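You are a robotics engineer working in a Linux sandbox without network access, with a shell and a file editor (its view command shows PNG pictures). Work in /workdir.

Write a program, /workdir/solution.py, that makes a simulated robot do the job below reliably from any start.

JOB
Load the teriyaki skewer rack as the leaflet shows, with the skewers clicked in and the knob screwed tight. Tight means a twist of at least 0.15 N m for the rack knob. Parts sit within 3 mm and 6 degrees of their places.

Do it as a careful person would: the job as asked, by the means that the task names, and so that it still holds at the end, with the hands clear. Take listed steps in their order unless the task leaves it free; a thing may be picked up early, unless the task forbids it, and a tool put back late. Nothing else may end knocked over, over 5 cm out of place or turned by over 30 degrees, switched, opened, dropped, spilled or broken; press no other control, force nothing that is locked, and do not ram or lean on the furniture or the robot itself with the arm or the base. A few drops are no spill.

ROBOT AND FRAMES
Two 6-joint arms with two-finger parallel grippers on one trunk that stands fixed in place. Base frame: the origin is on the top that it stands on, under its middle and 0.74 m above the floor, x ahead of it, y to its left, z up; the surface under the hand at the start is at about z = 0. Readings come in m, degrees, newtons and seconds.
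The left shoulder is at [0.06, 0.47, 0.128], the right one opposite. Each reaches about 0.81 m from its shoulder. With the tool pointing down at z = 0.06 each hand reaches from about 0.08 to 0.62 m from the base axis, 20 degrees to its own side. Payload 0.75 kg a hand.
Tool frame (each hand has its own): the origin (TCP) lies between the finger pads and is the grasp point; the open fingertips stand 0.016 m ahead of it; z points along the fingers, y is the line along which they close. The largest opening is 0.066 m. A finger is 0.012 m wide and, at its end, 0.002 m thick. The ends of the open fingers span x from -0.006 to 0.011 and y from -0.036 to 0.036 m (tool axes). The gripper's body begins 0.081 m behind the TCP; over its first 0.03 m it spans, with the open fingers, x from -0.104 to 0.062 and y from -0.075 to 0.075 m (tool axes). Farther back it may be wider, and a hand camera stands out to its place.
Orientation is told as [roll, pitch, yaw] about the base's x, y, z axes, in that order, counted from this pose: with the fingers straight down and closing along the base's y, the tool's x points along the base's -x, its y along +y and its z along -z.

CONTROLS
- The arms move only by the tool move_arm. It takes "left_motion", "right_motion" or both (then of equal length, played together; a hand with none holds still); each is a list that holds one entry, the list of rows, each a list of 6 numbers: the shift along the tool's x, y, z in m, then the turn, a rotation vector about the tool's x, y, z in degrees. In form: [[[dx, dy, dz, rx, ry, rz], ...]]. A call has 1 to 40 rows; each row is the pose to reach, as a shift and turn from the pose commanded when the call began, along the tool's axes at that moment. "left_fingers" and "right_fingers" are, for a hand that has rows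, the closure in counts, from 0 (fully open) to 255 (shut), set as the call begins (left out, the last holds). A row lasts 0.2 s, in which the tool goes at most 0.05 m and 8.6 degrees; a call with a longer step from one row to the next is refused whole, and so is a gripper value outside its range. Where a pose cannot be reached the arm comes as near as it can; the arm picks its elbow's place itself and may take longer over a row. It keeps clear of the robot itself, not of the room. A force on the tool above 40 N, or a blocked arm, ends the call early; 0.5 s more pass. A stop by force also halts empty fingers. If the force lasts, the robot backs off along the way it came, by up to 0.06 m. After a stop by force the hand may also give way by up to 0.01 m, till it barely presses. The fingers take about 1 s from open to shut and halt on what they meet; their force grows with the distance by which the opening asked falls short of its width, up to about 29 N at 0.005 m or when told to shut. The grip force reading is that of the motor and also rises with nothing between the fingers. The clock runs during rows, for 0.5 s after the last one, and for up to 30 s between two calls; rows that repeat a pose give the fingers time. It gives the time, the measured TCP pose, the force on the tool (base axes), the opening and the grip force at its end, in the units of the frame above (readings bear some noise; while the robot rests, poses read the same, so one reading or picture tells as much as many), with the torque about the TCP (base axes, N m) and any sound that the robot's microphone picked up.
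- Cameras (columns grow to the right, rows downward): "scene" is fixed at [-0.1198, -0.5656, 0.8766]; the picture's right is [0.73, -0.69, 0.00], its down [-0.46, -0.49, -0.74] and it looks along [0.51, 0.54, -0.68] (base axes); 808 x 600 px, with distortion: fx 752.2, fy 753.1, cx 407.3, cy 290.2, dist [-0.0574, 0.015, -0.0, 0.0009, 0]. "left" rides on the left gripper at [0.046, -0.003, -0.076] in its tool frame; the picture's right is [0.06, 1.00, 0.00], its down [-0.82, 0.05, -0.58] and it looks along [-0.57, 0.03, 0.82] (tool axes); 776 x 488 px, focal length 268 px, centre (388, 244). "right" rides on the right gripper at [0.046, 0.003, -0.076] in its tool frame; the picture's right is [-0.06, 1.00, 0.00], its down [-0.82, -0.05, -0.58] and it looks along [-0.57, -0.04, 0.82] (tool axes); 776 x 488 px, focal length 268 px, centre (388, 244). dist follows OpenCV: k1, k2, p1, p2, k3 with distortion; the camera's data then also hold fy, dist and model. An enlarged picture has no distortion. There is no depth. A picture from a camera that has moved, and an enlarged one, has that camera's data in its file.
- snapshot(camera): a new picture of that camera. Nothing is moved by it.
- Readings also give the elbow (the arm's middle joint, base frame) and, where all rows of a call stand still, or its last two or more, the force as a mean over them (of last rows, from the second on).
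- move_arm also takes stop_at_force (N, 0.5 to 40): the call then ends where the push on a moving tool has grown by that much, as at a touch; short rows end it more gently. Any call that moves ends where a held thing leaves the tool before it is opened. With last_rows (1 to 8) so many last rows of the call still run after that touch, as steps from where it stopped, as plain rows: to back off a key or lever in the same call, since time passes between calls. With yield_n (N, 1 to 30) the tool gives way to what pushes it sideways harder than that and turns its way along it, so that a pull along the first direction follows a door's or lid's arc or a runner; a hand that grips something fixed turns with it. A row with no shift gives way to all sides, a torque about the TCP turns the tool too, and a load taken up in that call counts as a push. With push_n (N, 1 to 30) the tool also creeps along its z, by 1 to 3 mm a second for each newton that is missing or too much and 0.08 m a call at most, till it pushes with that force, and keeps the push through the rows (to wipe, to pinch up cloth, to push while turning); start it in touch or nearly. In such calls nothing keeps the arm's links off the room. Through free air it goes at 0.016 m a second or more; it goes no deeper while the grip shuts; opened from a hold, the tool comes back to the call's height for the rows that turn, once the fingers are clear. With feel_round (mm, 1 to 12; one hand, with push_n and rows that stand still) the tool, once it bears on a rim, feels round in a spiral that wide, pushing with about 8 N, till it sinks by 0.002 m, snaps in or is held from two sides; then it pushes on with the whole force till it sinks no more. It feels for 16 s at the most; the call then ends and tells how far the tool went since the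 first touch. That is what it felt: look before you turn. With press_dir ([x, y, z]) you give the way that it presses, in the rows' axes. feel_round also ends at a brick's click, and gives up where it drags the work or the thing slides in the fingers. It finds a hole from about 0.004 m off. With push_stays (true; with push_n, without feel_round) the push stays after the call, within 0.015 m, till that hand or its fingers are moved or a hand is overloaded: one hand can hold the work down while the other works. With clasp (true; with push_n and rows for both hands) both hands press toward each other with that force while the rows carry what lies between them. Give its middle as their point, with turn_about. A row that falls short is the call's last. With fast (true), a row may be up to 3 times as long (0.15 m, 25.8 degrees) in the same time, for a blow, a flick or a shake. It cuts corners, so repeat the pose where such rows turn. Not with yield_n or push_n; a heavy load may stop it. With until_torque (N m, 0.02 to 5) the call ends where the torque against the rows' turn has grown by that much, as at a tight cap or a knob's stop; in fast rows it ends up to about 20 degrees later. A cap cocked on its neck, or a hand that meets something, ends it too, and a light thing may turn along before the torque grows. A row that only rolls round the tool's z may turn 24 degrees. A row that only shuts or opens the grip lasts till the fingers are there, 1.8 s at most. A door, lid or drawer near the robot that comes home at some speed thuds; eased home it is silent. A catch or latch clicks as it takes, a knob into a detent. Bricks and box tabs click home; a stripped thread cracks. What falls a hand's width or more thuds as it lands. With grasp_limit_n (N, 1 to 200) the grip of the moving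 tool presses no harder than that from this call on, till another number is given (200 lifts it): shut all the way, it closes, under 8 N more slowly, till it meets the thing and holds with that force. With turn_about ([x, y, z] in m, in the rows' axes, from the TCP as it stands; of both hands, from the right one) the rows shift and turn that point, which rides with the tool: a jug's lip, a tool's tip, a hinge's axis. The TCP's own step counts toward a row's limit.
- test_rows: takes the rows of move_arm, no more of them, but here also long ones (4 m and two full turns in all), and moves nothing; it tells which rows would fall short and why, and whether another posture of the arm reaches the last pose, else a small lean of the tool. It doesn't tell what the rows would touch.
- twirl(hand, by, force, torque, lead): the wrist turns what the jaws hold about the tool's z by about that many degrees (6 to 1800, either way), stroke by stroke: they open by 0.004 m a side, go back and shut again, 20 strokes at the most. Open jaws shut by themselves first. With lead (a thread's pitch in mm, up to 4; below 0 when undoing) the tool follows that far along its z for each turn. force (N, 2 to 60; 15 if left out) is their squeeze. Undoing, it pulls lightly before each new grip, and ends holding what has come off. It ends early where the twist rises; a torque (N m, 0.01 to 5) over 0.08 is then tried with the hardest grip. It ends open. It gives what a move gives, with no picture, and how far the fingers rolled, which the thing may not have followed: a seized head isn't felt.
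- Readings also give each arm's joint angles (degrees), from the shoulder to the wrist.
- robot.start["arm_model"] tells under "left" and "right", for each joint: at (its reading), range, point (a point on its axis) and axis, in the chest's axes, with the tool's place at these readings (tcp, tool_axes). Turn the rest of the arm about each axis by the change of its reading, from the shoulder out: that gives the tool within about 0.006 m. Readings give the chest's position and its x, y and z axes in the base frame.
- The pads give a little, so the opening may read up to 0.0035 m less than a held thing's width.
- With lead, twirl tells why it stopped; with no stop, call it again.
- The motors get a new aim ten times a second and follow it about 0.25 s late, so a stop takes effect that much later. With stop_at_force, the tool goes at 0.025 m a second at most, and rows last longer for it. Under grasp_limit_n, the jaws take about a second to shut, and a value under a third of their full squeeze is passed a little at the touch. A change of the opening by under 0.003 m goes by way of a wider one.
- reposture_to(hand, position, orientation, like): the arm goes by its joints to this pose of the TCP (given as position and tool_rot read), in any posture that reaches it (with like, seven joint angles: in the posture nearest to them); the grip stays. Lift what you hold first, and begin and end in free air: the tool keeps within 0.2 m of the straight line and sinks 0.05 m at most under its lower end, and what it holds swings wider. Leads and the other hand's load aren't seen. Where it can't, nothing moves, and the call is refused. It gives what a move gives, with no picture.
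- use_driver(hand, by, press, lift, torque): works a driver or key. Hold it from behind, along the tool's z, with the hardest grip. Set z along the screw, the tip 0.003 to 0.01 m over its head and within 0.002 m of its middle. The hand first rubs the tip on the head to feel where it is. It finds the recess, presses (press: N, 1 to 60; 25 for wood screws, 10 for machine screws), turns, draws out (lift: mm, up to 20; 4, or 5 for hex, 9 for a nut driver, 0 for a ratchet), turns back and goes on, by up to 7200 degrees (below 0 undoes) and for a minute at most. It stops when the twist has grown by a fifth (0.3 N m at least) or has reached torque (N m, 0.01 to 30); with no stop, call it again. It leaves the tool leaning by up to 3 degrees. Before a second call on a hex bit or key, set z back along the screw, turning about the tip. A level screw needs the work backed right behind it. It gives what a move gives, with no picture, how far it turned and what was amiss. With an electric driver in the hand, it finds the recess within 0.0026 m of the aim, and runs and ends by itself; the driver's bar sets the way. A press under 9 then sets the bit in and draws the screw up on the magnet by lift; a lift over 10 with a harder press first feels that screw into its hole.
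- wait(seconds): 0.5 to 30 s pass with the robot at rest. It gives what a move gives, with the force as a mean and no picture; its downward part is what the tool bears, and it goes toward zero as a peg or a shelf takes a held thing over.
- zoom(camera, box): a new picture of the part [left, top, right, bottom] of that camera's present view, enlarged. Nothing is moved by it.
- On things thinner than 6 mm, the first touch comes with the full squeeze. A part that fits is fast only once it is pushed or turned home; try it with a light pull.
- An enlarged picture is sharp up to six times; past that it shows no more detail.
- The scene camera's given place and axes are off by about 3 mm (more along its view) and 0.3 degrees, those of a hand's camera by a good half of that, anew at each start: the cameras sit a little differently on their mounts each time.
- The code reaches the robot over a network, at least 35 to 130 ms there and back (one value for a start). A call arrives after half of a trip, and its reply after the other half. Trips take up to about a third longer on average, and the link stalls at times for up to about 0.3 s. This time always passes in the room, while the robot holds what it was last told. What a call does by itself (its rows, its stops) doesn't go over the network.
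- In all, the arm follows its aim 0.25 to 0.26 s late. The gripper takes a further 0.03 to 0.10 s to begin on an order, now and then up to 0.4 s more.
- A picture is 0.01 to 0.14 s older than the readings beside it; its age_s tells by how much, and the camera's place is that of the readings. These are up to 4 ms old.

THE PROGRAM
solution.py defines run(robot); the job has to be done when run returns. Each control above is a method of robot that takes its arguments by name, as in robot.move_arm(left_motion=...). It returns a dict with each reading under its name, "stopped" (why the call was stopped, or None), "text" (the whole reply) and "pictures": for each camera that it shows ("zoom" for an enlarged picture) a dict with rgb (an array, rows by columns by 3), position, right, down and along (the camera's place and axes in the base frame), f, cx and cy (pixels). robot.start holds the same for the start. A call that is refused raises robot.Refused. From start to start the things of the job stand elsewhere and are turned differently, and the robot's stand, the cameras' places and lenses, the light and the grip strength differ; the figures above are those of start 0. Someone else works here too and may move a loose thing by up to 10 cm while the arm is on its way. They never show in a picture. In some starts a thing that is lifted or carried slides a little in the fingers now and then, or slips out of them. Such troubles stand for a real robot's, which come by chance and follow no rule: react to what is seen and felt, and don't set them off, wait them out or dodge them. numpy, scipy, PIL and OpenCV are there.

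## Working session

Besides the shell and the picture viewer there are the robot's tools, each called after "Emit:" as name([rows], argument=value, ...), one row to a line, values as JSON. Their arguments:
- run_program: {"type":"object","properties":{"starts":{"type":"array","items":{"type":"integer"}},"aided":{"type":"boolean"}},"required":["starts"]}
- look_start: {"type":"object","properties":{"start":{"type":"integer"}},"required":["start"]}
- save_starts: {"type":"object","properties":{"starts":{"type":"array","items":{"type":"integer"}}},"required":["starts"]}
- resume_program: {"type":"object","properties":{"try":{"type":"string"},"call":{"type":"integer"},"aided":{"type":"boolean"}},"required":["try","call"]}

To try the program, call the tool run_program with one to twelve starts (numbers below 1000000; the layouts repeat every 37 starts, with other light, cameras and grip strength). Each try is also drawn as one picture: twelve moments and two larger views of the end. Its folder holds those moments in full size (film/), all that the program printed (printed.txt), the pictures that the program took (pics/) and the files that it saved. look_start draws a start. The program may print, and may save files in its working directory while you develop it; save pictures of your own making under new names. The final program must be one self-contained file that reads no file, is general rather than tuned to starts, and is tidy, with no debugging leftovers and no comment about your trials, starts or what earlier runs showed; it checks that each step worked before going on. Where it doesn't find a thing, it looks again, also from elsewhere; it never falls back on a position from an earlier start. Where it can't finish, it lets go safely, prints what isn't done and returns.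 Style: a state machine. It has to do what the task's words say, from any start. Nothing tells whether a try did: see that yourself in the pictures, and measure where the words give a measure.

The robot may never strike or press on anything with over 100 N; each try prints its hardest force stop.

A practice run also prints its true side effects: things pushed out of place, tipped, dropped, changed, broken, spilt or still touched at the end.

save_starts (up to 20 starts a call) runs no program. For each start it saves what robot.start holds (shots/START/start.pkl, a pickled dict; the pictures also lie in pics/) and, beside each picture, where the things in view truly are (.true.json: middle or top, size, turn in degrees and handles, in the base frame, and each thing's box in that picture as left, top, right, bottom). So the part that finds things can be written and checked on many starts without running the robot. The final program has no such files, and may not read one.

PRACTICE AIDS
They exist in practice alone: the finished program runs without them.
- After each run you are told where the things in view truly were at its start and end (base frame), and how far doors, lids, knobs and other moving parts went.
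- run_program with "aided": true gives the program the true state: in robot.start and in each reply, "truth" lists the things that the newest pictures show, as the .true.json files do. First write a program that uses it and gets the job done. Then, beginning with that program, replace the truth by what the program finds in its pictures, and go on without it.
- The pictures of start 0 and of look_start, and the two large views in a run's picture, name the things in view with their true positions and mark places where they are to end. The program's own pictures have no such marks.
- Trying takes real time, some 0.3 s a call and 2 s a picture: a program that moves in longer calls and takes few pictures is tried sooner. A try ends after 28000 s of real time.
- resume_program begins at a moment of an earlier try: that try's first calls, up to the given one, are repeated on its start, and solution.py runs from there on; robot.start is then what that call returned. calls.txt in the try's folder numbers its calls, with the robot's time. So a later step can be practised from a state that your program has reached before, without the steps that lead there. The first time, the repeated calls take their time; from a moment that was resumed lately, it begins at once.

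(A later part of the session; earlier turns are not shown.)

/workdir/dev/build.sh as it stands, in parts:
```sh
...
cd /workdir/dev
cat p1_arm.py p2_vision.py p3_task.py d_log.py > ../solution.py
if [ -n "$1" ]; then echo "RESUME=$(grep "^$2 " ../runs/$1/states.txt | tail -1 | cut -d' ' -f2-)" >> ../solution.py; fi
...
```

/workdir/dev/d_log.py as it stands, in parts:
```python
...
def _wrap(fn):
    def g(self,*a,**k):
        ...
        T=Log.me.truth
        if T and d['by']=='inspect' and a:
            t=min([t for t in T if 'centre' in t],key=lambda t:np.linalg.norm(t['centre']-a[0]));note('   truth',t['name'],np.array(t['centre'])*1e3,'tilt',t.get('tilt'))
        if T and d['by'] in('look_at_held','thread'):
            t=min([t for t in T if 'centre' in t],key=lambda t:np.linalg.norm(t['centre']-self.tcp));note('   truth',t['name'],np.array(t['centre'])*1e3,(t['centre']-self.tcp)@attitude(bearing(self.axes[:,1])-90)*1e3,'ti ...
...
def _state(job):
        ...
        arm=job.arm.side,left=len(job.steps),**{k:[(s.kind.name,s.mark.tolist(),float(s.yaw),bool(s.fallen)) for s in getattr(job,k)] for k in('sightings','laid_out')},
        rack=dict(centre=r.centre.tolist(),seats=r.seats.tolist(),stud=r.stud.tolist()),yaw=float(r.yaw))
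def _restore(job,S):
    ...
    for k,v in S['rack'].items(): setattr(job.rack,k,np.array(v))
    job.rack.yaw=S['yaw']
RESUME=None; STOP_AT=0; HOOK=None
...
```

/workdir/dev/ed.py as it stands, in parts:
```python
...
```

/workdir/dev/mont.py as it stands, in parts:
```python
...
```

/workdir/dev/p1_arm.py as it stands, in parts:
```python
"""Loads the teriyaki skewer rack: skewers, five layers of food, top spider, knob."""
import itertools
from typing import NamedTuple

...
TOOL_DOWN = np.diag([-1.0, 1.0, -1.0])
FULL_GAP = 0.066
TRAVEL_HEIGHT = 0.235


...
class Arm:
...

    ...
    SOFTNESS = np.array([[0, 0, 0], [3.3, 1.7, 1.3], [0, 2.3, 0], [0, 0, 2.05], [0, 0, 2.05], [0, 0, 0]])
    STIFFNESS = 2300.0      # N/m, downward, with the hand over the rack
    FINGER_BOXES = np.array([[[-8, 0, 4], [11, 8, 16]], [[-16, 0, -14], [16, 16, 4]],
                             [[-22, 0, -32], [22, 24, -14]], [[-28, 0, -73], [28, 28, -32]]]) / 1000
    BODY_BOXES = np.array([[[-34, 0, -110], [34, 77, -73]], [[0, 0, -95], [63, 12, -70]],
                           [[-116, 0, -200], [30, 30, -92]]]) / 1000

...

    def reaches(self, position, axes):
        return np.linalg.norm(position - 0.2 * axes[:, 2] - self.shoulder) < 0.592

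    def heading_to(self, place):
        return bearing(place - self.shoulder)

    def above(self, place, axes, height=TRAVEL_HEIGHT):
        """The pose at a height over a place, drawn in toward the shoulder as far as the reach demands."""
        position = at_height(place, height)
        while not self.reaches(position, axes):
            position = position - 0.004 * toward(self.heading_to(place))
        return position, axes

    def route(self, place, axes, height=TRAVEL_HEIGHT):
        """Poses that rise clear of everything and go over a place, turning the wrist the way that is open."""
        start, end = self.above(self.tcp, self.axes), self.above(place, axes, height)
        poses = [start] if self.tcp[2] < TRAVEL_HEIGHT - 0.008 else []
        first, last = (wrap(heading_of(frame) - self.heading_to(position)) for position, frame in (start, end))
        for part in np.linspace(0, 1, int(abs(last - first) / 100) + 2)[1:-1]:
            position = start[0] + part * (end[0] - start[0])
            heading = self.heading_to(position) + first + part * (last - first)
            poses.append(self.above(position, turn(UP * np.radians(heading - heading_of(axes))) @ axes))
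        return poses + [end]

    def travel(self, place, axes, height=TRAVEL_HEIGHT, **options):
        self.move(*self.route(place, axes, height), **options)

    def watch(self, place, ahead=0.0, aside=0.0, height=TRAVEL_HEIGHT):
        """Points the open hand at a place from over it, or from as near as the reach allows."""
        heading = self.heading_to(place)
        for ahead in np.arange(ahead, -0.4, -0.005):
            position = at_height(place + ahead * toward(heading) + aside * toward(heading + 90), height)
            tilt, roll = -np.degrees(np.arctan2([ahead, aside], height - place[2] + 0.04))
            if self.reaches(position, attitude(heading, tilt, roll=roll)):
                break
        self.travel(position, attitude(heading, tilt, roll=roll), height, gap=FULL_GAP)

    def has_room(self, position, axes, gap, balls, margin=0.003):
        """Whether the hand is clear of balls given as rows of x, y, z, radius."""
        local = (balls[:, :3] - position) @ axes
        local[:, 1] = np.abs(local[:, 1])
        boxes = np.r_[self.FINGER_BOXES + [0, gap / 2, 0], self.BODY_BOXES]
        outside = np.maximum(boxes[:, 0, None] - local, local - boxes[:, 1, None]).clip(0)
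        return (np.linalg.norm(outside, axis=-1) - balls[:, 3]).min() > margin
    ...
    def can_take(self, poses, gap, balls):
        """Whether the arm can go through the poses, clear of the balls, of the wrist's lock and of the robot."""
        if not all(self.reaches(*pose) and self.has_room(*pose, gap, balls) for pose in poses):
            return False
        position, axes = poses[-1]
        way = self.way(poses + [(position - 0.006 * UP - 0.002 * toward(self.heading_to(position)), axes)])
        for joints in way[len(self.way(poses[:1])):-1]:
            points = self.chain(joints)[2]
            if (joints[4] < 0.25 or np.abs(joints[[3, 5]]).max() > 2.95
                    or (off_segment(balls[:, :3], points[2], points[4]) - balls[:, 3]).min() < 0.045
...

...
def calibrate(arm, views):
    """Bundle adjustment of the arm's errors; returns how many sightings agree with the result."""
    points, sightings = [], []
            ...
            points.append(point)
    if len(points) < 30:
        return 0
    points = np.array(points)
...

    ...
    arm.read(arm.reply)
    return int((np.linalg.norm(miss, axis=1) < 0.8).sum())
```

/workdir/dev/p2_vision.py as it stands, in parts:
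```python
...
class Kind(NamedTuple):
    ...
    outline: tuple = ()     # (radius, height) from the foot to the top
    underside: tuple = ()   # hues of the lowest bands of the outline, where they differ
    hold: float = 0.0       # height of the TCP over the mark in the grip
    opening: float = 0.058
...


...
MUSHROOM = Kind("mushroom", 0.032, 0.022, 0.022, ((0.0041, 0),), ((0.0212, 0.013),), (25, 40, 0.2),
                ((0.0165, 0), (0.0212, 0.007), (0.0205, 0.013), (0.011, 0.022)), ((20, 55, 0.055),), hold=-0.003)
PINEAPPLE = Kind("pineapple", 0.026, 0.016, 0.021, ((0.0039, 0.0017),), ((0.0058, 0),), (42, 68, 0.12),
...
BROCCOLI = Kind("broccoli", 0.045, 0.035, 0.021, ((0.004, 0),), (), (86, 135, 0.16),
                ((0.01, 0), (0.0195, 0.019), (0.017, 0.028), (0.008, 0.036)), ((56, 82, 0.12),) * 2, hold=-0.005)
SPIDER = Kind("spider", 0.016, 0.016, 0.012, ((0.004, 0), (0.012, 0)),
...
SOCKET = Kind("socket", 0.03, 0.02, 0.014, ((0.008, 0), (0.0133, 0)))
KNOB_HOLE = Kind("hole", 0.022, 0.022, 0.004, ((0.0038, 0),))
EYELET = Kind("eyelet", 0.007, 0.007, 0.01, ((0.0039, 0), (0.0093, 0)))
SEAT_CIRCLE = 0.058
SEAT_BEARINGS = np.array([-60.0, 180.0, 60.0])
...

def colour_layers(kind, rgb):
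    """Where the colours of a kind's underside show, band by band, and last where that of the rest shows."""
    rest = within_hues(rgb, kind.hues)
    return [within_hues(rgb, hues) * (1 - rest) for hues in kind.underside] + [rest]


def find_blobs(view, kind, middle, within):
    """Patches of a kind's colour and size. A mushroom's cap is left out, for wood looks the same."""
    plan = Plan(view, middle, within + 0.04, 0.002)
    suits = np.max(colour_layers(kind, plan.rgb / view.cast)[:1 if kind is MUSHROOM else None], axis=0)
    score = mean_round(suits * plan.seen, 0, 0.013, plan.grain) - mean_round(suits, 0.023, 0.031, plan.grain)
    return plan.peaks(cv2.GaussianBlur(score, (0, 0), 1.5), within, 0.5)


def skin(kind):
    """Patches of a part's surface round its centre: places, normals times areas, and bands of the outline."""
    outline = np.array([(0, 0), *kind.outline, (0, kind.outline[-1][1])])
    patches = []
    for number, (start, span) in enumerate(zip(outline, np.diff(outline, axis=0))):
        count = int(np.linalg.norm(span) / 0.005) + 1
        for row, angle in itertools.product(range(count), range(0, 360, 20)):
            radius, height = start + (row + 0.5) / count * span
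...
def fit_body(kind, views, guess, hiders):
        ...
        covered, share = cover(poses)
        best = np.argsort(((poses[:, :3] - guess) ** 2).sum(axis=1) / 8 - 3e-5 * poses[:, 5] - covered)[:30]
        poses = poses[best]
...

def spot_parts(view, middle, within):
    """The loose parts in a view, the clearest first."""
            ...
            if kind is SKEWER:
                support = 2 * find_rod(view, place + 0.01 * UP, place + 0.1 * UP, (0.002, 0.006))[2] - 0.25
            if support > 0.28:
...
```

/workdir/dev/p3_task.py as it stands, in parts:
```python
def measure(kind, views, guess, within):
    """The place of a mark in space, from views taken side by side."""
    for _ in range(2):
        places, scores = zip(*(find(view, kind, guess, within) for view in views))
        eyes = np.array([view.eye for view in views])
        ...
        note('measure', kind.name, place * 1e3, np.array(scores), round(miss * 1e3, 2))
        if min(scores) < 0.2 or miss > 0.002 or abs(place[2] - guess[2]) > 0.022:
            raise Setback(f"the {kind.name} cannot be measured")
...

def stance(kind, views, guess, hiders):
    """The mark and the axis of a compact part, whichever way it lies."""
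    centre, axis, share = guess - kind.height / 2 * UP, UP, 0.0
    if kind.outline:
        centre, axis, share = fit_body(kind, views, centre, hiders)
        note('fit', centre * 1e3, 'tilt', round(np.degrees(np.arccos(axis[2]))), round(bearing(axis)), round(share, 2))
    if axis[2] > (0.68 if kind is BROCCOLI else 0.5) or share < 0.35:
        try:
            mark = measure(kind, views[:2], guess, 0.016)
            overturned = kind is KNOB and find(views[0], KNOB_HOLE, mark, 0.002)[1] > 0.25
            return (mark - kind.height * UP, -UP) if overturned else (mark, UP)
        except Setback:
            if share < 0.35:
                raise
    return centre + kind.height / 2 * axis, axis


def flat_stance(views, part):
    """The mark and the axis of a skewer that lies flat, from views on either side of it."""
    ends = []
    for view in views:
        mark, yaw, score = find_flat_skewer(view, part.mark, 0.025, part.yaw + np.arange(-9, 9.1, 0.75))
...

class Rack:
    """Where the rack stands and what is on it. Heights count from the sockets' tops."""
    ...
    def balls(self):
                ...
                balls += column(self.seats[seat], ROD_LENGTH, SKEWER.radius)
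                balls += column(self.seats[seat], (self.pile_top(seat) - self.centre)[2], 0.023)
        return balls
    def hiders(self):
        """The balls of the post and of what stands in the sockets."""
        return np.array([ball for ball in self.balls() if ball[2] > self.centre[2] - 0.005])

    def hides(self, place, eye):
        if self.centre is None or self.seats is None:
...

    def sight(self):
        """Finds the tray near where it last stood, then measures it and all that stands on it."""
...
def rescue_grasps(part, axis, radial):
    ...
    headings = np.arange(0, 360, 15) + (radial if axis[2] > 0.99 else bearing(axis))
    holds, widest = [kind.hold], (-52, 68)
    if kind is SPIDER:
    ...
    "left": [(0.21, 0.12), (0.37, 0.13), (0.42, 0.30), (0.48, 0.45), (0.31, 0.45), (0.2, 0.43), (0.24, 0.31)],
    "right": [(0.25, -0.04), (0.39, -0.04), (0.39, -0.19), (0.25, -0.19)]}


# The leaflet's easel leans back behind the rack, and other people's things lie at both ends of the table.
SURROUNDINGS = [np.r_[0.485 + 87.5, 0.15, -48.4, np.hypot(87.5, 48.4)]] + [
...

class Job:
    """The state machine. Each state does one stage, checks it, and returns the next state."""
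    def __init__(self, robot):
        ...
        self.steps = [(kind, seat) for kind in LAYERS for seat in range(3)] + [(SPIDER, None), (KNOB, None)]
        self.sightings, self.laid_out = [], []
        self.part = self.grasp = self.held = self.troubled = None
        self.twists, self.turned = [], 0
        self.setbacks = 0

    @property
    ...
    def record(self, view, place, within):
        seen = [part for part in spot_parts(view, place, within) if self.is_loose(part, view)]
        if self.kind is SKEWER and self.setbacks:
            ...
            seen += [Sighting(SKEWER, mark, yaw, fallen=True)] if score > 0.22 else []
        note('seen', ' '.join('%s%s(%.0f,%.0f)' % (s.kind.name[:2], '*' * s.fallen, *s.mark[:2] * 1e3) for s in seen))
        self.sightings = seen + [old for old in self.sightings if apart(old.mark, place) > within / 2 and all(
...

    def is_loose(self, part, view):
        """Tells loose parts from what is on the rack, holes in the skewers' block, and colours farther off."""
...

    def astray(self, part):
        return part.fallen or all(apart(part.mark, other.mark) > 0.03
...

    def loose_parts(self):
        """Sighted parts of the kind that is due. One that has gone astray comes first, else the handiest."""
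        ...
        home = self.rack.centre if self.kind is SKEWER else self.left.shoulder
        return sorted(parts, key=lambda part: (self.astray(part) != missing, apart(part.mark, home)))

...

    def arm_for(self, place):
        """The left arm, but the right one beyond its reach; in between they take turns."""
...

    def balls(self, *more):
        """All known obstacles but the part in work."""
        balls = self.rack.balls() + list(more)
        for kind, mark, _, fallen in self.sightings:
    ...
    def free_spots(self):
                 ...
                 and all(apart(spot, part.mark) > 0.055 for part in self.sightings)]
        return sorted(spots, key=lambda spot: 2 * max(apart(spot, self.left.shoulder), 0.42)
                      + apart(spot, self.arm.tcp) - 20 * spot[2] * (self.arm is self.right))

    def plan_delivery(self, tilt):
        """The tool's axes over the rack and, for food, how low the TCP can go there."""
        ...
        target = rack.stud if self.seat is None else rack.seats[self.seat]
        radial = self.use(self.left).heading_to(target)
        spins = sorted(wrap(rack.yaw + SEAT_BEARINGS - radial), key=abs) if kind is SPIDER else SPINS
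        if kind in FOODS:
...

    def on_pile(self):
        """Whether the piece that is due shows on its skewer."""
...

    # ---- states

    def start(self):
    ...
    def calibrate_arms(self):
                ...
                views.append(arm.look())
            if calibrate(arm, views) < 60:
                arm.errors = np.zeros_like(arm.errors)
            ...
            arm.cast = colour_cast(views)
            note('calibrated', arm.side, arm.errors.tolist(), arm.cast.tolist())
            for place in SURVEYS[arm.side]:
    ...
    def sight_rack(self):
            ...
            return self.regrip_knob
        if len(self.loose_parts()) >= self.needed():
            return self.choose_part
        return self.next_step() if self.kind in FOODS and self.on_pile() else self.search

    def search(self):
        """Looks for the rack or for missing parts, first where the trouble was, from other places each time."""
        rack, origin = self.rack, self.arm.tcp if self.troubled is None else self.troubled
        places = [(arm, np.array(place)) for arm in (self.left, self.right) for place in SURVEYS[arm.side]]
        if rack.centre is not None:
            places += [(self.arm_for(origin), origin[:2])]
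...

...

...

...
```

View /workdir/pics/m1.png

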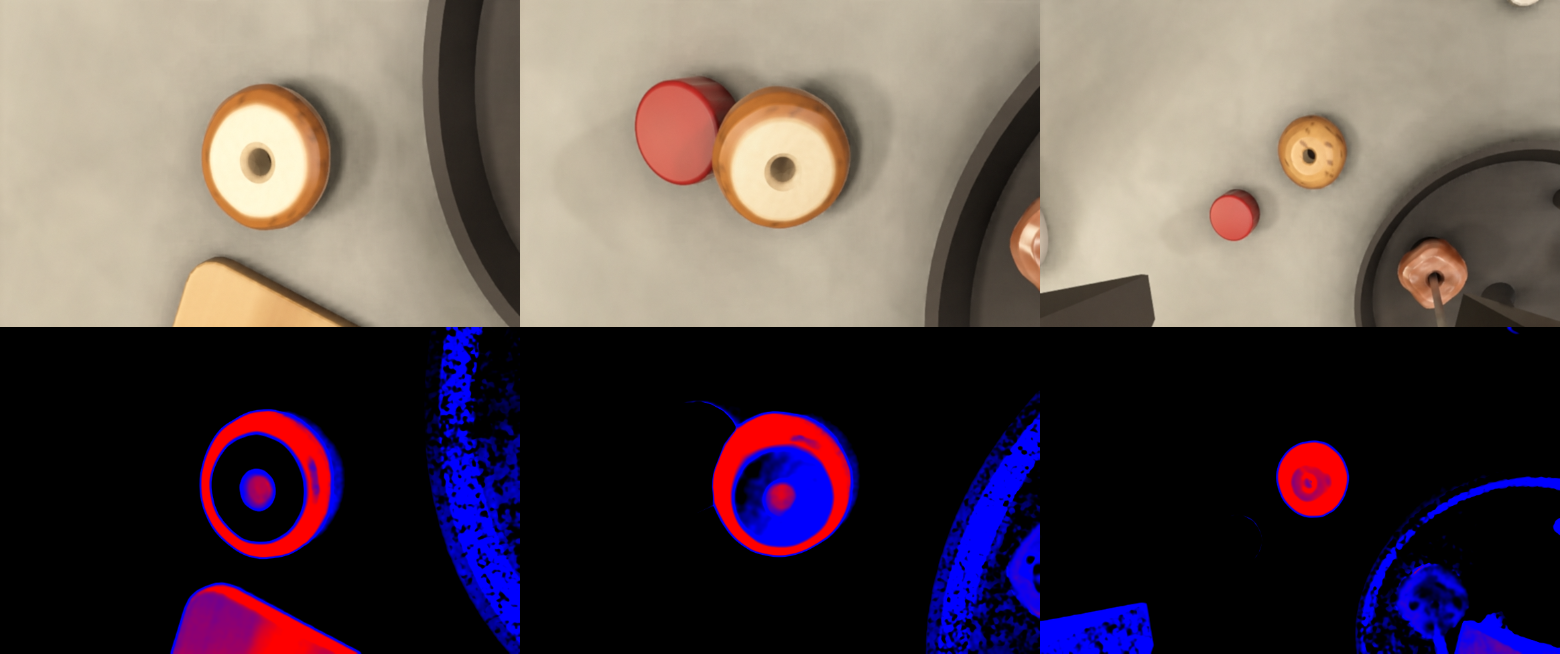

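```bash
cd /workdir/dev && cp p1_arm.py /tmp/p1.bak && cp p2_vision.py /tmp/p2.bak && cp p3_task.py /tmp/p3.bak && cat > e.py <<'E'
from ed import F
with F('p1_arm.py') as f:
    f.span("    FINGER_BOXES = ","    BODY_BOXES","""    FINGER_BOXES = np.array([[[-min(14 - 0.31 * z, 28), 0, z - 6], [min(16 - 0.27 * z, 28), min(11 - 0.46 * z, 28), z]]
                             for z in range(16, -73, -6)]) / 1000
""")
    f.span("    def reaches(self","    def travel(self",'''    def heading_to(self, place):
        return bearing(place - self.shoulder)

    def wrist_for(self, position, axes):
        """How far the wrist is from the shoulder in a pose, how far from its upright axis, and how much it bends."""
        wrist = position - 0.2 * axes[:, 2] - self.shoulder
        span = np.linalg.norm(wrist)
        slope = np.arcsin(wrist[2] / span) - np.arccos(min(span / 0.6 - 0.006 / span, 1))
        forearm = np.cos(slope) * toward(bearing(wrist)) + np.sin(slope) * UP
        return span, wrist @ toward(self.heading_to(position)), np.arccos(np.clip(forearm @ axes[:, 2], -1, 1))

    def reaches(self, position, axes):
        span, radius, bend = self.wrist_for(position, axes)
        return span < self.SPAN and radius > 0.075 and self.BENDS[0] < bend < self.BENDS[1]

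    def above(self, place, axes, height=TRAVEL_HEIGHT):
        """The pose at a height over a place, tilted outward and drawn in as far as the wrist and the reach demand."""
        position, outward = at_height(place, height), toward(self.heading_to(place))
        for _ in range(150):
            span, _, bend = self.wrist_for(position, axes)
            if bend >= self.BENDS[1]:
                axes = turn(0.03 * np.cross(outward, UP)) @ axes
            elif span >= self.SPAN:
                position = position - 0.004 * outward
            else:
                break
        return position, axes

    def route(self, place, axes, height=TRAVEL_HEIGHT):
        """Poses that rise clear of everything and go over a place, turning the wrist the way that is open."""
        start, end = self.above(self.tcp, self.axes), self.above(place, axes, height)
        poses = [start] if self.tcp[2] < TRAVEL_HEIGHT - 0.008 else []
        spins = [wrap(heading_of(frame) - self.heading_to(position)) for position, frame in (start, end)]
        leans = [turn(-UP * np.radians(heading_of(frame))) @ frame for _, frame in (start, end)]
        for part in np.linspace(0, 1, int(np.ptp(spins) / 40) + 2)[1:-1]:
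            position = start[0] + part * (end[0] - start[0])
            heading = self.heading_to(position) + np.interp(part, (0, 1), spins)
            lean = leans[0] @ turn(part * turn_vector(leans[0].T @ leans[1]))
            poses.append(self.above(position, turn(UP * np.radians(heading)) @ lean, position[2]))
        return poses + [end]

    def descent(self, position, axes):
        """The route to a pose, which it comes down on from straight above."""
        return self.route(position, axes) + [(position + 0.06 * UP, axes), (position, axes)]

''')
    f.rep("    STIFFNESS = 2300.0","    SPAN = 0.592            # from the shoulder to the wrist, at the most\n    BENDS = (0.35, 2.08)    # of the wrist, between its lock and its end\n    STIFFNESS = 2300.0")
    f.rep("        for ahead in np.arange(ahead, -0.4, -0.005):","        for ahead in ahead + np.array(sorted(np.arange(-0.4, 0.2, 0.005), key=abs)):")
    f.rep("""for pose in poses):
            return False""","""for pose in poses[::-1]):
            return False""")
    f.rep("- 0.006 * UP - 0.002 * toward","- 0.006 * UP - 0.006 * toward")
    f.rep("            if (joints[4] < 0.25 or np.abs","            if (not 0.25 < joints[4] < 2.16 or np.abs")
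    f.rep('''returns how many sightings agree with the result."""''','''returns a point for each sighting that agrees with the result."""''')
    f.rep("""    if len(points) < 30:
        return 0""","""    if len(points) < 30:
        return []""")
    f.rep("    return int((np.linalg.norm(miss, axis=1) < 0.8).sum())","    return points[point_of[np.linalg.norm(miss, axis=1) < 0.8]]")
with F('p2_vision.py') as f:
    f.rep("(0.011, 0.022)), ((20, 55, 0.055),), hold","(0.011, 0.022)), hold")
    f.rep("    underside: tuple = ()   # hues of the lowest bands of the outline, where they differ\n","")
    f.rep("(0.008, 0.036)), ((56, 82, 0.12),) * 2, hold","(0.008, 0.036)), hold")
    f.rep("KNOB_HOLE = ","FERRULE = SKEWER._replace(surround=(), hues=None)\nKNOB_HOLE = ")
    f.rep("SEAT_CIRCLE = 0.058","STALK_HUES = (56, 82, 0.12)\nSEAT_CIRCLE = 0.058")
    f.span("def colour_layers(","def skin(",'''def colour_layers(kind, rgb):
    """Where the colours of a kind's lowest bands show, if they differ, and last where that of the rest shows."""
    rest = within_hues(rgb, kind.hues)
    if kind is MUSHROOM:
        return [np.float32(np.clip(rgb.min(axis=-1) / 40 - 2, 0, 1)) * (1 - rest), rest]
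    return [within_hues(rgb, STALK_HUES) * (1 - rest)] * 2 + [rest] if kind is BROCCOLI else [rest]


def find_blobs(view, kind, middle, within):
    """Patches of a kind's colour and size. Wood looks like a mushroom, so that only its underside counts."""
    plan = Plan(view, middle, within + 0.04, 0.002)
    layers = colour_layers(kind, plan.rgb / view.cast)
    if kind is MUSHROOM:
        inner, outer = (layers[0] * plan.seen, 0.006, 0.012), (1 - layers[1], 0.018, 0.02)
    else:
        inner, outer = (np.max(layers, axis=0) * plan.seen, 0, 0.013), (np.max(layers, axis=0), 0.023, 0.031)
    score = mean_round(*inner, plan.grain) - mean_round(*outer, plan.grain)
    return plan.peaks(cv2.GaussianBlur(score, (0, 0), 1.0), within, 0.36 if kind is MUSHROOM else 0.5)


''')
    f.rep("        best = np.argsort(((poses[:, :3] - guess) ** 2).sum(axis=1) / 8 - 3e-5 * poses[:, 5] - covered)[:30]",
          "        unlikely = (poses[:, 5] + 0.7).clip(0) if kind is MUSHROOM else -3e-5 * poses[:, 5]\n        best = np.argsort(((poses[:, :3] - guess) ** 2).sum(axis=1) / 8 + unlikely - covered)[:30]")
    f.rep("def spot_parts(",'''def rod_over(view, ferrule):
    """How well a rod shows that stands upright on a ferrule."""
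    return find_rod(view, ferrule + 0.01 * UP, ferrule + 0.1 * UP, (0.002, 0.006))[2]


def spot_stray_skewers(view, middle, within):
    """Skewers that stand outside their block, and one that lies flat."""
    ferrules = itertools.islice(find_all(view, FERRULE, middle, within, 0.33), 12)
    mark, yaw, score = find_flat_skewer(view, middle, within, np.arange(0, 360, 2))
    return ([Sighting(SKEWER, place) for place, _ in ferrules if rod_over(view, place) > 0.34]
            + [Sighting(SKEWER, mark, yaw, fallen=True)] * (score > 0.22))


def spot_parts(''')
    f.rep("2 * find_rod(view, place + 0.01 * UP, place + 0.1 * UP, (0.002, 0.006))[2] - 0.25","2 * rod_over(view, place) - 0.25")
E
python e.py; cat > t20.py <<'E'
from vw import *
import collections
out=collections.defaultdict(list)
for r in ['030_start%d'%s for s in (37,38,39,40,46,79,80,85)]+['031_start%d'%s for s in (38,44,48)]+['029_start121']:
    for v in views(r):
        if (v.kind=='mushroom' and v.by in('HOOK','scan','inspect')) or (v.by=='scan' and v.n<36):
            if not v.args: continue
            for p,s in find_blobs(v,MUSHROOM,at_height(v.args[0],.022),v.args[1]+.02): out[r].append('%d(%.0f,%.0f)%.2f'%(v.n,*p[:2]*1e3,s))
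            del v._rgb
    print(r,*out[r])
print({(c[0],tuple((c[3]*1e3).round().tolist()),c[4]) for c in pickle.load(open('fallen.pkl','rb')) if c[2]=='mushroom' and c[4]>10})
E
python t20.py
```

```text
030_start37
030_start38
030_start39
030_start40
030_start46 340(279,-27)0.38
030_start79 372(265,49)0.50 374(267,50)0.50
030_start80 405(241,82)0.40 407(242,82)0.45
030_start85 27(345,-87)0.36 277(242,61)0.49 279(243,61)0.47
031_start38
031_start44 29(230,-78)0.64 29(227,-150)0.50 29(247,-120)0.44 401(228,-152)0.44 403(226,-151)0.55 403(248,-120)0.37 405(229,-150)0.54 405(231,-76)0.51 405(244,-119)0.39 447(224,-14)0.61 447(236,-65)0.46
031_start48 403(241,47)0.45 405(242,48)0.49 405(339,-22)0.38 407(242,47)0.48 409(241,47)0.47 411(241,47)0.47 413(241,47)0.48 457(211,111)0.41 459(210,111)0.47 465(211,112)0.43
029_start121 23(292,-128)0.46 23(273,-94)0.44 23(327,-127)0.39 23(350,-122)0.37 25(267,-21)0.55 27(277,-165)0.38 29(278,-164)0.56 29(273,-92)0.52 29(291,-128)0.44 568(268,-25)0.50 568(249,-59)0.38 614(300,142)0.52 616(286,4)0.41 616(328,142)0.39 627(273,-94)0.54
{('030_start38', (260.0, -66.0, 25.0), 16), ('030_start85', (240.0, 60.0, 11.0), 180), ('030_start38', (260.0, -66.0, 25.0), 15), ('030_start80', (236.0, 82.0, 11.0), 180), ('030_start39', (268.0, 21.0, 19.0), 39), ('030_start79', (264.0, 43.0, 11.0), 180)}
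```

```bash
cd /workdir/dev && cat > e.py <<'E'
from ed import F
with F('p2_vision.py') as f:
    f.rep("""        return [np.float32(np.clip(rgb.min(axis=-1) / 40 - 2, 0, 1)) * (1 - rest), rest]""",
"""        pale = np.minimum(rgb.min(axis=-1) / 40 - 2, 10 * rgb.min(axis=-1) / (rgb.max(axis=-1) + 1) - 6).clip(0, 1)
        return [np.float32(pale), np.float32(within_hues(rgb, (20, 52, 0.15)) * (1 - pale))]""")
    f.rep("(1 - layers[1], 0.018, 0.02)","(1 - cv2.dilate(layers[1], None), 0.018, 0.02)")
    f.rep("within, 0.36 if kind is MUSHROOM else 0.5)","within, 0.4)")
E
python e.py; python t20.py | head -12
```

```text
030_start37 27(314,-177)0.67 27(303,-194)0.41
030_start38 27(312,-194)0.43
030_start39 27(312,-169)0.61 27(344,-187)0.48
030_start40 27(339,-159)0.66
030_start46 27(281,-164)0.53 338(270,26)0.45 340(277,30)0.42 340(233,-3)0.41
030_start79 372(265,49)0.83 372(291,25)0.42 374(267,50)0.82 374(320,95)0.49 374(295,30)0.42
030_start80 27(325,-171)0.66 405(241,81)0.80 407(243,82)0.81 407(256,34)0.41
030_start85 27(351,-159)0.53 277(242,61)0.83 279(243,61)0.83 279(262,31)0.42 279(294,33)0.42 326(288,-5)0.46
031_start38 27(313,-194)0.44 502(310,-157)0.43
031_start44 25(319,-49)0.41 29(230,-78)0.71 29(227,-151)0.53 29(247,-120)0.48 29(299,-120)0.41 29(209,-119)0.40 29(282,-122)0.40 401(229,-152)0.67 401(206,-116)0.50 401(236,-116)0.41 403(227,-151)0.65 403(246,-120)0.42 405(231,-76)0.59 405(244,-120)0.57 405(228,-150)0.55 405(205,-123)0.53 405(201,-60)0.43 407(249,-116)0.44 447(224,-14)0.69 447(254,2)0.49 447(236,-65)0.48 447(336,-135)0.48 447(305,-119)0.46 447(313,-49)0.44
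031_start48 25(267,-21)0.46 27(351,-160)0.64 27(279,-165)0.46 27(334,-130)0.42 27(351,-60)0.41 27(299,-133)0.41 29(274,-92)0.45 403(241,47)0.81 403(270,29)0.43 405(242,48)0.83 405(272,30)0.43 407(242,47)0.83 407(272,30)0.44 409(240,47)0.80 409(267,26)0.42 411(241,47)0.82 413(241,47)0.83 457(211,111)0.69 459(210,111)0.79 461(214,111)0.49 463(213,109)0.50 465(210,112)0.78
029_start121 23(292,-126)0.60 23(328,-127)0.53 23(348,-123)0.53 23(330,-54)0.47 23(273,-93)0.44 25(267,-21)0.65 27(277,-166)0.58 29(273,-92)0.70 29(290,-130)0.62 29(278,-165)0.55 29(328,-131)0.49 29(250,-65)0.43 528(290,-134)0.46 568(249,-58)0.44 614(299,141)0.70 614(410,42)0.54 614(375,8)0.44 616(328,141)0.59 616(286,4)0.52 616(244,0)0.46 620(393,183)0.44 620(415,348)0.43 627(328,-54)0.54 627(272,-93)0.51
```

```bash
cd /workdir/dev && cat > t21.py <<'E'
from vw import *
for r in sorted(glob.glob('/workdir/runs/0[23][0189]_*')):
    r=os.path.basename(r)
    if r<'028': continue
    o=[]
    for v in views(r):
        if getattr(v,'kind','')=='mushroom' and v.by in('approach','inspect') and v.args:
            o.append(v.by[0]+'%.0f'%(100*next(find_blobs(v,MUSHROOM,v.args[0],.02),(0,0))[1])); del v._rgb
    o=[x for x in o if len(x)>2]
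    if o: print(r,*o)
E
python t21.py
```

```text
warning 17 16
029_start121 a58
031_start39 i46 i45
031_start44 i53 i52
031_start48 i78 i78 i78 i80 i76 i47 i48 i73
```

```bash
cd /workdir/dev && cat > e.py <<'E'
from ed import F
with F('p2_vision.py') as f:
    f.rep("(0, 0), 1.0), within, 0.4)","(0, 0), 1.0), within, 0.68 if kind is MUSHROOM else 0.5)")
with F('p3_task.py') as f:
    f.span("    for _ in range(2):\n        places, scores = zip(*(find(view, kind, guess, within)","        eyes =",
"""    guess = max((guess + rise * UP for rise in (0, -0.008, 0.008)),
                key=lambda level: sum(find(view, kind, level, within)[1] for view in views))
    for _ in range(2):
        places, scores = zip(*(find(view, kind, guess, within) for view in views))
""")
    f.rep("if min(scores) < 0.2 or miss > 0.002 or abs(place[2] - guess[2]) > 0.022:","if min(scores) < (0.43 if kind is BROCCOLI else 0.2) or miss > 0.0015 or abs(place[2] - guess[2]) > 0.02:")
    f.span("def stance(","def flat_stance(",'''def stance(kind, views, guess, hiders):
    """The mark and the axis of a part that stands, or of a compact one whichever way it lies."""
    centre, axis, share = guess - kind.height / 2 * UP, UP, 0.0
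    if kind.outline and (kind is not MUSHROOM or any(any(find_blobs(view, kind, guess, 0.02)) for view in views)):
        centre, axis, share = fit_body(kind, views, centre, hiders)
        note('fit', centre * 1e3, 'tilt', round(np.degrees(np.arccos(axis[2]))), round(bearing(axis)), round(share, 2))
    if axis[2] > (0.68 if kind is BROCCOLI else 0.5) or share < 0.35:
        pairs = itertools.combinations(views, 2)
        for pair, looks in itertools.product(pairs, (SKEWER, FERRULE) if kind is SKEWER else (kind,)):
            with contextlib.suppress(Setback):
                mark = measure(looks, pair, guess, 0.016)
                overturned = kind is KNOB and find(pair[0], KNOB_HOLE, mark, 0.002)[1] > 0.25
                return (mark - kind.height * UP, -UP) if overturned else (mark, UP)
    if share < 0.35:
        raise Setback(f"the {kind.name} cannot be measured")
    if kind is BROCCOLI:
        axis = unit(at_height(axis, min(axis[2], RESTING_SLOPE * np.hypot(*axis[:2]))))
    return centre + kind.height / 2 * axis, axis


''')
    f.rep("class Rack:",'''def easel_balls(points):
    """The leaflet's easel, which leans back behind the rack, as a wall of balls behind the points seen on it."""
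    x, y, z = points[(points[:, 2] > 0.04) & (np.abs(points[:, 0] - 0.61) < 0.14)].T
    if len(x) < 30:
        return []
    foot = x - EASEL_LEAN * z
    on = np.abs(foot - np.median(foot)) < 0.025
    line, ends = np.polyfit(y[on], foot[on], 1), np.percentile(y[on], (1, 99))
    return [np.r_[np.polyval(line, y) + EASEL_LEAN * z + 0.033, y, z, 0.03]
            for y in np.linspace(*ends, 16) for z in np.arange(0, 0.27, 0.02)]


class Rack:''')
    f.rep("(self.pile_top(seat) - self.centre)[2], 0.023)","(self.pile_top(seat) - self.centre)[2] + 0.004 * (len(load) > 1), 0.021)")
    f.span("    def hides(self","    def sight(self",'''    def opening_near(self, place):
        """The roomiest spot of the tray, between two sockets, on the side of a place."""
        spots = self.centre - 0.069 * toward(self.yaw + SEAT_BEARINGS)
        return at_height(min(spots, key=lambda spot: apart(spot, place)), place[2])

''')
    f.rep('''        """The balls of the post and of what stands in the sockets."""
        return np.array([ball for ball in self.balls() if ball[2] > self.centre[2] - 0.005])''',
'''        """The balls of the post and of what stands in the sockets."""
        if self.centre is None or self.seats is None:
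            return []
        return [ball for ball in self.balls() if ball[2] > self.centre[2] - 0.005]''')
    f.rep("    holds, widest = [kind.hold], (-52, 68)","    holds, widest = [kind.hold], (-38, 50) if kind is BROCCOLI else (-52, 68)")
    f.span("# The leaflet's easel leans","class Job:",'''OUTSKIRTS = {"left": [(0.1, 0.25), (0.1, 0.05)], "right": [(0.11, -0.15)]}

# Other people's things lie at both ends of the table.
CLUTTER = [np.r_[x, y, 0.02, 0.05] for x in np.arange(0.2, 0.55, 0.04) for y in (-0.33, 0.63)]


''')
    f.rep("(0.25, -0.19)]}\n\n\nOUTSKIRTS","(0.25, -0.19)]}\nOUTSKIRTS")
    f.rep("        self.sightings, self.laid_out = [], []\n","        self.sightings, self.laid_out, self.easel = [], [], []\n        self.doubted, self.unsearched = [], []\n")
    f.span("        seen = [part for part in spot_parts","        note('seen'","""        seen = spot_parts(view, place, within)
        if self.kind is SKEWER and self.setbacks:
            for part in spot_stray_skewers(view, place, within):
                seen += [part] if all(apart(part.mark, other.mark) > 0.02 for other in seen) else []
        seen = [part for part in seen if self.is_loose(part, view)]
""")
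    f.span("    def is_loose(","    def astray(",'''    def hidden(self, place, view):
        balls = np.reshape(self.rack.hiders() + self.easel, (-1, 4))
        return (off_segment(balls[:, :3], view.eye, place) < balls[:, 3] + 0.002).any()

    def is_loose(self, part, view):
        """Tells loose parts from what is on the rack or the leaflet, the block's holes, and colours farther off."""
        holes = [other.mark for other in self.laid_out if other.kind is SKEWER]
        in_hole = any(apart(part.mark, hole) < 0.015 for hole in holes) and (part.fallen or part.kind is not SKEWER)
        far_off = part.fallen and not (0.03 < part.mark[0] < 0.53 and -0.28 < part.mark[1] < 0.55)
        return not (in_hole or far_off or self.hidden(part.mark, view))

''')
    f.rep("    def loose_parts(self):",'''    def doubts(self, part):
        """How often a part at this place has been tried in vain."""
        return sum(apart(part.mark, place) < 0.025 for place in self.doubted)

    def none_missing(self):
        return sum(not self.doubts(part) for part in self.loose_parts()) >= self.needed()

    def loose_parts(self):''')
    f.rep("key=lambda part: (self.astray(part) != missing, apart","key=lambda part: (self.doubts(part), self.astray(part) != missing, apart")
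    f.span("    def arm_for(","    def balls(self, *more)",'''    def arms_for(self, place):
        """The arms that may reach a place, the better one first."""
        arms = [arm for arm, reach in ((self.left, 0.58), (self.right, 0.68)) if apart(place, arm.shoulder) < reach]
        return (arms if apart(place, self.left.shoulder) < 0.5 or place[1] > 0.02 else arms[::-1]) or [self.left]

''')
    f.rep("balls = self.rack.balls() + list(more)","balls = self.rack.balls() + self.easel + list(more)")
    f.span("        return sorted(spots, key=lambda spot: 2 * max","    def plan_delivery","""        return sorted(spots, key=lambda spot: 3 * max(apart(spot, self.left.shoulder), 0.42)
                      - 3 * min(apart(spot, self.rack.centre), 0.23) + apart(spot, self.arm.tcp)
                      - 3 * min([apart(spot, part.mark) for part in self.sightings] + [0.1])
                      - 60 * spot[2] * (self.arm is self.right and abs(self.grasp.lean) < 1))

""")
    f.span("            if calibrate(arm, views) < 60:","            note('calibrated'","""            points = calibrate(arm, views)
            if len(points) < 60:
                arm.errors = np.zeros_like(arm.errors)
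                raise Setback("the camera shows too little to calibrate the arm")
            arm.cast, self.easel = colour_cast(views), easel_balls(points)
            note('easel', *self.easel[:1], *self.easel[-1:])
""")
    f.rep("""        if len(self.loose_parts()) >= self.needed():
            return self.choose_part
        return self.next_step()""","""        if self.none_missing():
            return self.choose_part
        return self.next_step()""")
    f.span("    def search(self):","    def choose_part",'''    def search(self):
        """Looks for the rack or for missing parts. It goes on where it left off, if a find came to nothing."""
        rack_lost = self.rack.centre is None
        self.unsearched = self.unsearched or self.search_places()
        while self.unsearched:
            arm, place = self.unsearched.pop(0)
            self.use(arm)
            self.scan(place, 0.12)
            if rack_lost and self.rack.centre is not None:
                self.unsearched = []
                return self.sight_rack
            if not rack_lost and self.none_missing():
                return self.choose_part
        if rack_lost or not self.loose_parts():
            raise Setback(f"no {'rack' if rack_lost else self.kind.name} is to be seen")
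        self.setbacks += 1
        return self.choose_part

''')
    f.rep("    def on_pile(self):",'''    def search_places(self):
        """Where to look and with which arm: first round the trouble, and from other places each time."""
        rack, origin = self.rack, self.arm.tcp if self.troubled is None else self.troubled
        nearest, shift = self.arms_for(origin)[0], 0.025 * min(self.setbacks // 2, 2) * toward(137 * self.setbacks)
        places = [(arm, at_height(place, 0)) for arm in (self.left, self.right)
                  for place in SURVEYS[arm.side] + OUTSKIRTS[arm.side]]
        if rack.centre is not None:
            places += [(nearest, origin)] + [(self.left, 2.2 * rack.centre - 1.2 * seat) for seat in rack.seats]
        places.sort(key=lambda entry: apart(entry[1], origin) + 0.1 * (entry[0] is not nearest))
        return [(arm, place + shift) for arm, place in places]

    def on_pile(self):''')
    f.span("    def inspect(self):","    def put_down",'''    def inspect(self):
        """Looks from several sides at a part that has fallen or lies out of the way, and takes it up."""
        part, marks = self.part, []
        flat = self.kind is SKEWER and part.fallen
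        self.take_on(part)
        for arm in map(self.use, self.arms_for(part.mark)):
            views = self.look_round(part.mark + 0.06 * toward(part.yaw), part.yaw) if flat else self.look_round(part.mark)
            try:
                mark, axis = flat_stance(views, part) if flat else stance(self.kind, views, part.mark, self.rack.hiders())
            except Setback:
                break
            note('stance', arm.side, mark * 1e3, axis)
            marks.append(mark)
            self.part, balls = part._replace(mark=mark), self.balls(*CLUTTER) + np.r_[mark - marks[0], 0]
            if self.take_up(axis, balls):
                return self.put_down
            if self.draw_out(axis, balls):
                self.setbacks += 1
                return self.look_for_it(self.rack.opening_near(mark))
        self.doubted.append(part.mark)
        return self.choose_part if self.none_missing() else self.search

''')
    f.rep("    # ---- states\n",'''    def look_round(self, place, along=None):
        """Views of a place from four sides, the clear ones first, or from both sides of a long thing."""
        arm, views = self.arm, []
        for angle in (90, -90, 180, 0) if along is None else along - arm.heading_to(place) + np.array([90, -90]):
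            arm.watch(place, *0.075 * toward(angle)[:2])
            views.append(arm.look_closely(place, 0.05 if along is None else 0.1))
        return sorted(views, key=lambda view: sum(self.hidden(place + 0.012 * toward(angle), view)
                                                  for angle in range(0, 360, 60)))

    def take_up(self, axis, balls):
        """Lifts the part as it lies, if there is room. At need the fingers may brush what is low and loose."""
        arm = self.arm
        options = rescue_grasps(self.part, axis, arm.heading_to(self.part.mark))
        for slack, (grasp, position) in itertools.product((0, 0.002, 0.005), options):
            poses, opening = arm.descent(position, grasp.axes), self.kind.opening - 0.009 * (slack > 0)
            if arm.can_take(poses, opening, balls - np.outer(balls[:, 2] < 0.06, [0, 0, 0, slack])):
                note('rescue', np.array(grasp), 'spin', round(wrap(grasp.heading - arm.heading_to(position))), slack)
                self.grasp = grasp
                arm.move(*poses[:-1], gap=opening, step=0.02)
                arm.come_down(position + 0.025 * UP, grasp.axes, tolerance=0.0015)
                arm.lower(position, grasp.axes, push=14)
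                arm.look()  # note
                self.close_on_part()
                note('gripped', (arm.tcp - position) * 1e3, arm.gap, np.degrees(arm.joints))
                if arm.gap < min(self.kind.gaps[0], 0.01):
                    raise Setback(f"the fingers have missed the {self.kind.name}")
                arm.move((arm.tcp + 0.06 * UP, grasp.axes), step=0.006, learn=0)
                return True
        return False

    def draw_out(self, axis, balls):
        """Slides a piece that lies cramped in the tray to where there is room, with the shut fingers on its top."""
        arm, kind = self.arm, self.kind
        centre = self.part.mark - kind.height / 2 * axis
        top = centre + np.interp(abs(axis[2]), (0.8, 1), (0.9 * kind.radius, kind.height / 2)) * UP
        goal = self.rack.opening_near(top)
        if not kind.outline or apart(top, self.rack.centre) > TRAY.radius or apart(top, goal) < 0.005:
            return False
        inward = bearing(self.rack.centre - goal)
        for tilt, veer, spin in itertools.product((20, 30, 10, 40, 50), (0, 15, -15, 30, -30), (0, 180, 90, -90)):
            axes = attitude(inward + veer, tilt, spin)
            start, end = top - FINGERTIP * axes[:, 2], goal - FINGERTIP * axes[:, 2]
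            poses = arm.descent(start, axes)
            if arm.can_take(poses + [(end, axes)], 0, balls - np.outer(balls[:, 2] < 0.06, [0, 0, 0, 0.005])):
                note('draw', top * 1e3, goal * 1e3, tilt, veer, spin)
                arm.move(*poses[:-1], gap=0, step=0.02)
                arm.come_down(start + 0.012 * UP, axes)
                arm.lower(start - 0.012 * UP, axes, push=8)
                arm.look()  # note
                arm.move((at_height(end, arm.tcp[2] - 0.003), axes), step=0.003, learn=0)
                note('drawn', (arm.tcp - end) * 1e3, arm.force)
                arm.look()  # note
                arm.move((arm.tcp + 0.06 * UP, axes), step=0.01, learn=0)
                return True
        return False

    def look_for_it(self, place):
        """The state that follows when the part has been left at a place."""
        self.use(self.left)
        self.scan(place, 0.1, aside=0.03)
        self.troubled, self.unsearched = place, []
        return self.choose_part if self.none_missing() else self.search

    # ---- states
''')
    f.rep("self.balls(*SURROUNDINGS)\n        self.setbacks += 1","self.balls(*CLUTTER)\n        self.setbacks += 1")
    f.span("                self.use(self.left)\n                self.scan(spot, 0.1","        self.carry(self.part.mark - grasp","                return self.look_for_it(spot)\n")
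    f.rep("        self.setbacks = 0\n        return self.choose_part","        self.setbacks, self.doubted, self.unsearched = 0, [], []\n        return self.choose_part")
    f.rep("        self.troubled = self.arm.tcp\n","        self.troubled, self.unsearched = self.arm.tcp, []\n")
with F('p2_vision.py') as f:
    f.rep("STALK_HUES = (56, 82, 0.12)\n","STALK_HUES = (56, 82, 0.12)\nRESTING_SLOPE = 0.62    # of the axis of a broccoli that rests on its crown and its stalk, at the most\nEASEL_LEAN = 0.577\n")
with F('p1_arm.py') as f:
    f.rep("import itertools\n","import contextlib\nimport itertools\n")
    f.rep("FULL_GAP = 0.066\n","FULL_GAP = 0.066\nFINGERTIP = 0.016\n")
with F('d_log.py') as f:
    f.rep("d['by']=='inspect' and a:","d['by']=='look_round':")
    f.rep("d['by'] in('look_at_held','thread')","d['by'] in('look_at_held','thread','take_up','draw_out','put_down')")
    f.rep("yaw=float(r.yaw))","yaw=float(r.yaw),easel=np.round(job.easel,4).tolist())")
    f.rep("    job.rack.yaw=S['yaw']","    job.rack.yaw=S['yaw']; job.easel=list(np.array(S['easel']))")
with F('p3_task.py') as f:
    f.rep("                note('set down'","                arm.look()  # note\n                note('set down'")
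E
python e.py && grep -n "hides\|arm_for(\|SURROUNDINGS\|underside" p?_*.py; cat > chk.py <<'E'
import ast,builtins,sys
src=open(sys.argv[1]).read(); t=ast.parse(src)
defined=set(dir(builtins))
for n in ast.walk(t):
    if isinstance(n,(ast.FunctionDef,ast.ClassDef)): defined.add(n.name)
    elif isinstance(n,ast.Name) and isinstance(n.ctx,ast.Store): defined.add(n.id)
    elif isinstance(n,ast.arg): defined.add(n.arg)
    elif isinstance(n,ast.alias): defined.add((n.asname or n.name).split('.')[0])
    elif isinstance(n,ast.ExceptHandler) and n.name: defined.add(n.name)
used={n.id for n in ast.walk(t) if isinstance(n,ast.Name) and isinstance(n.ctx,ast.Load)}
attrs={n.attr for n in ast.walk(t) if isinstance(n,ast.Attribute)}
stored={n.attr for n in ast.walk(t) if isinstance(n,ast.Attribute) and isinstance(n.ctx,ast.Store)}
print('undefined',used-defined)
print('unknown attrs',{n.attr for n in ast.walk(t) if isinstance(n,ast.Attribute) and ast.unparse(n.value) in('self','arm','rack','self.rack','self.arm','self.left','kind','self.kind','grasp','part')}-defined-stored)
print('unused',defined-set(dir(builtins))-used-attrs)
print('long',[i+1 for i,l in enumerate(src.split('\n')) if len(l)>120])
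E
cat p1_arm.py p2_vision.py p3_task.py > /tmp/all.py; python chk.py /tmp/all.py
```

```text
p2_vision.py:257:    """Patches of a kind's colour and size. Wood looks like a mushroom, so that only its underside counts."""
undefined {'note'}
unknown attrs {'_replace'}
unused {'run', '__init__'}
long [961, 1547, 1549]
```

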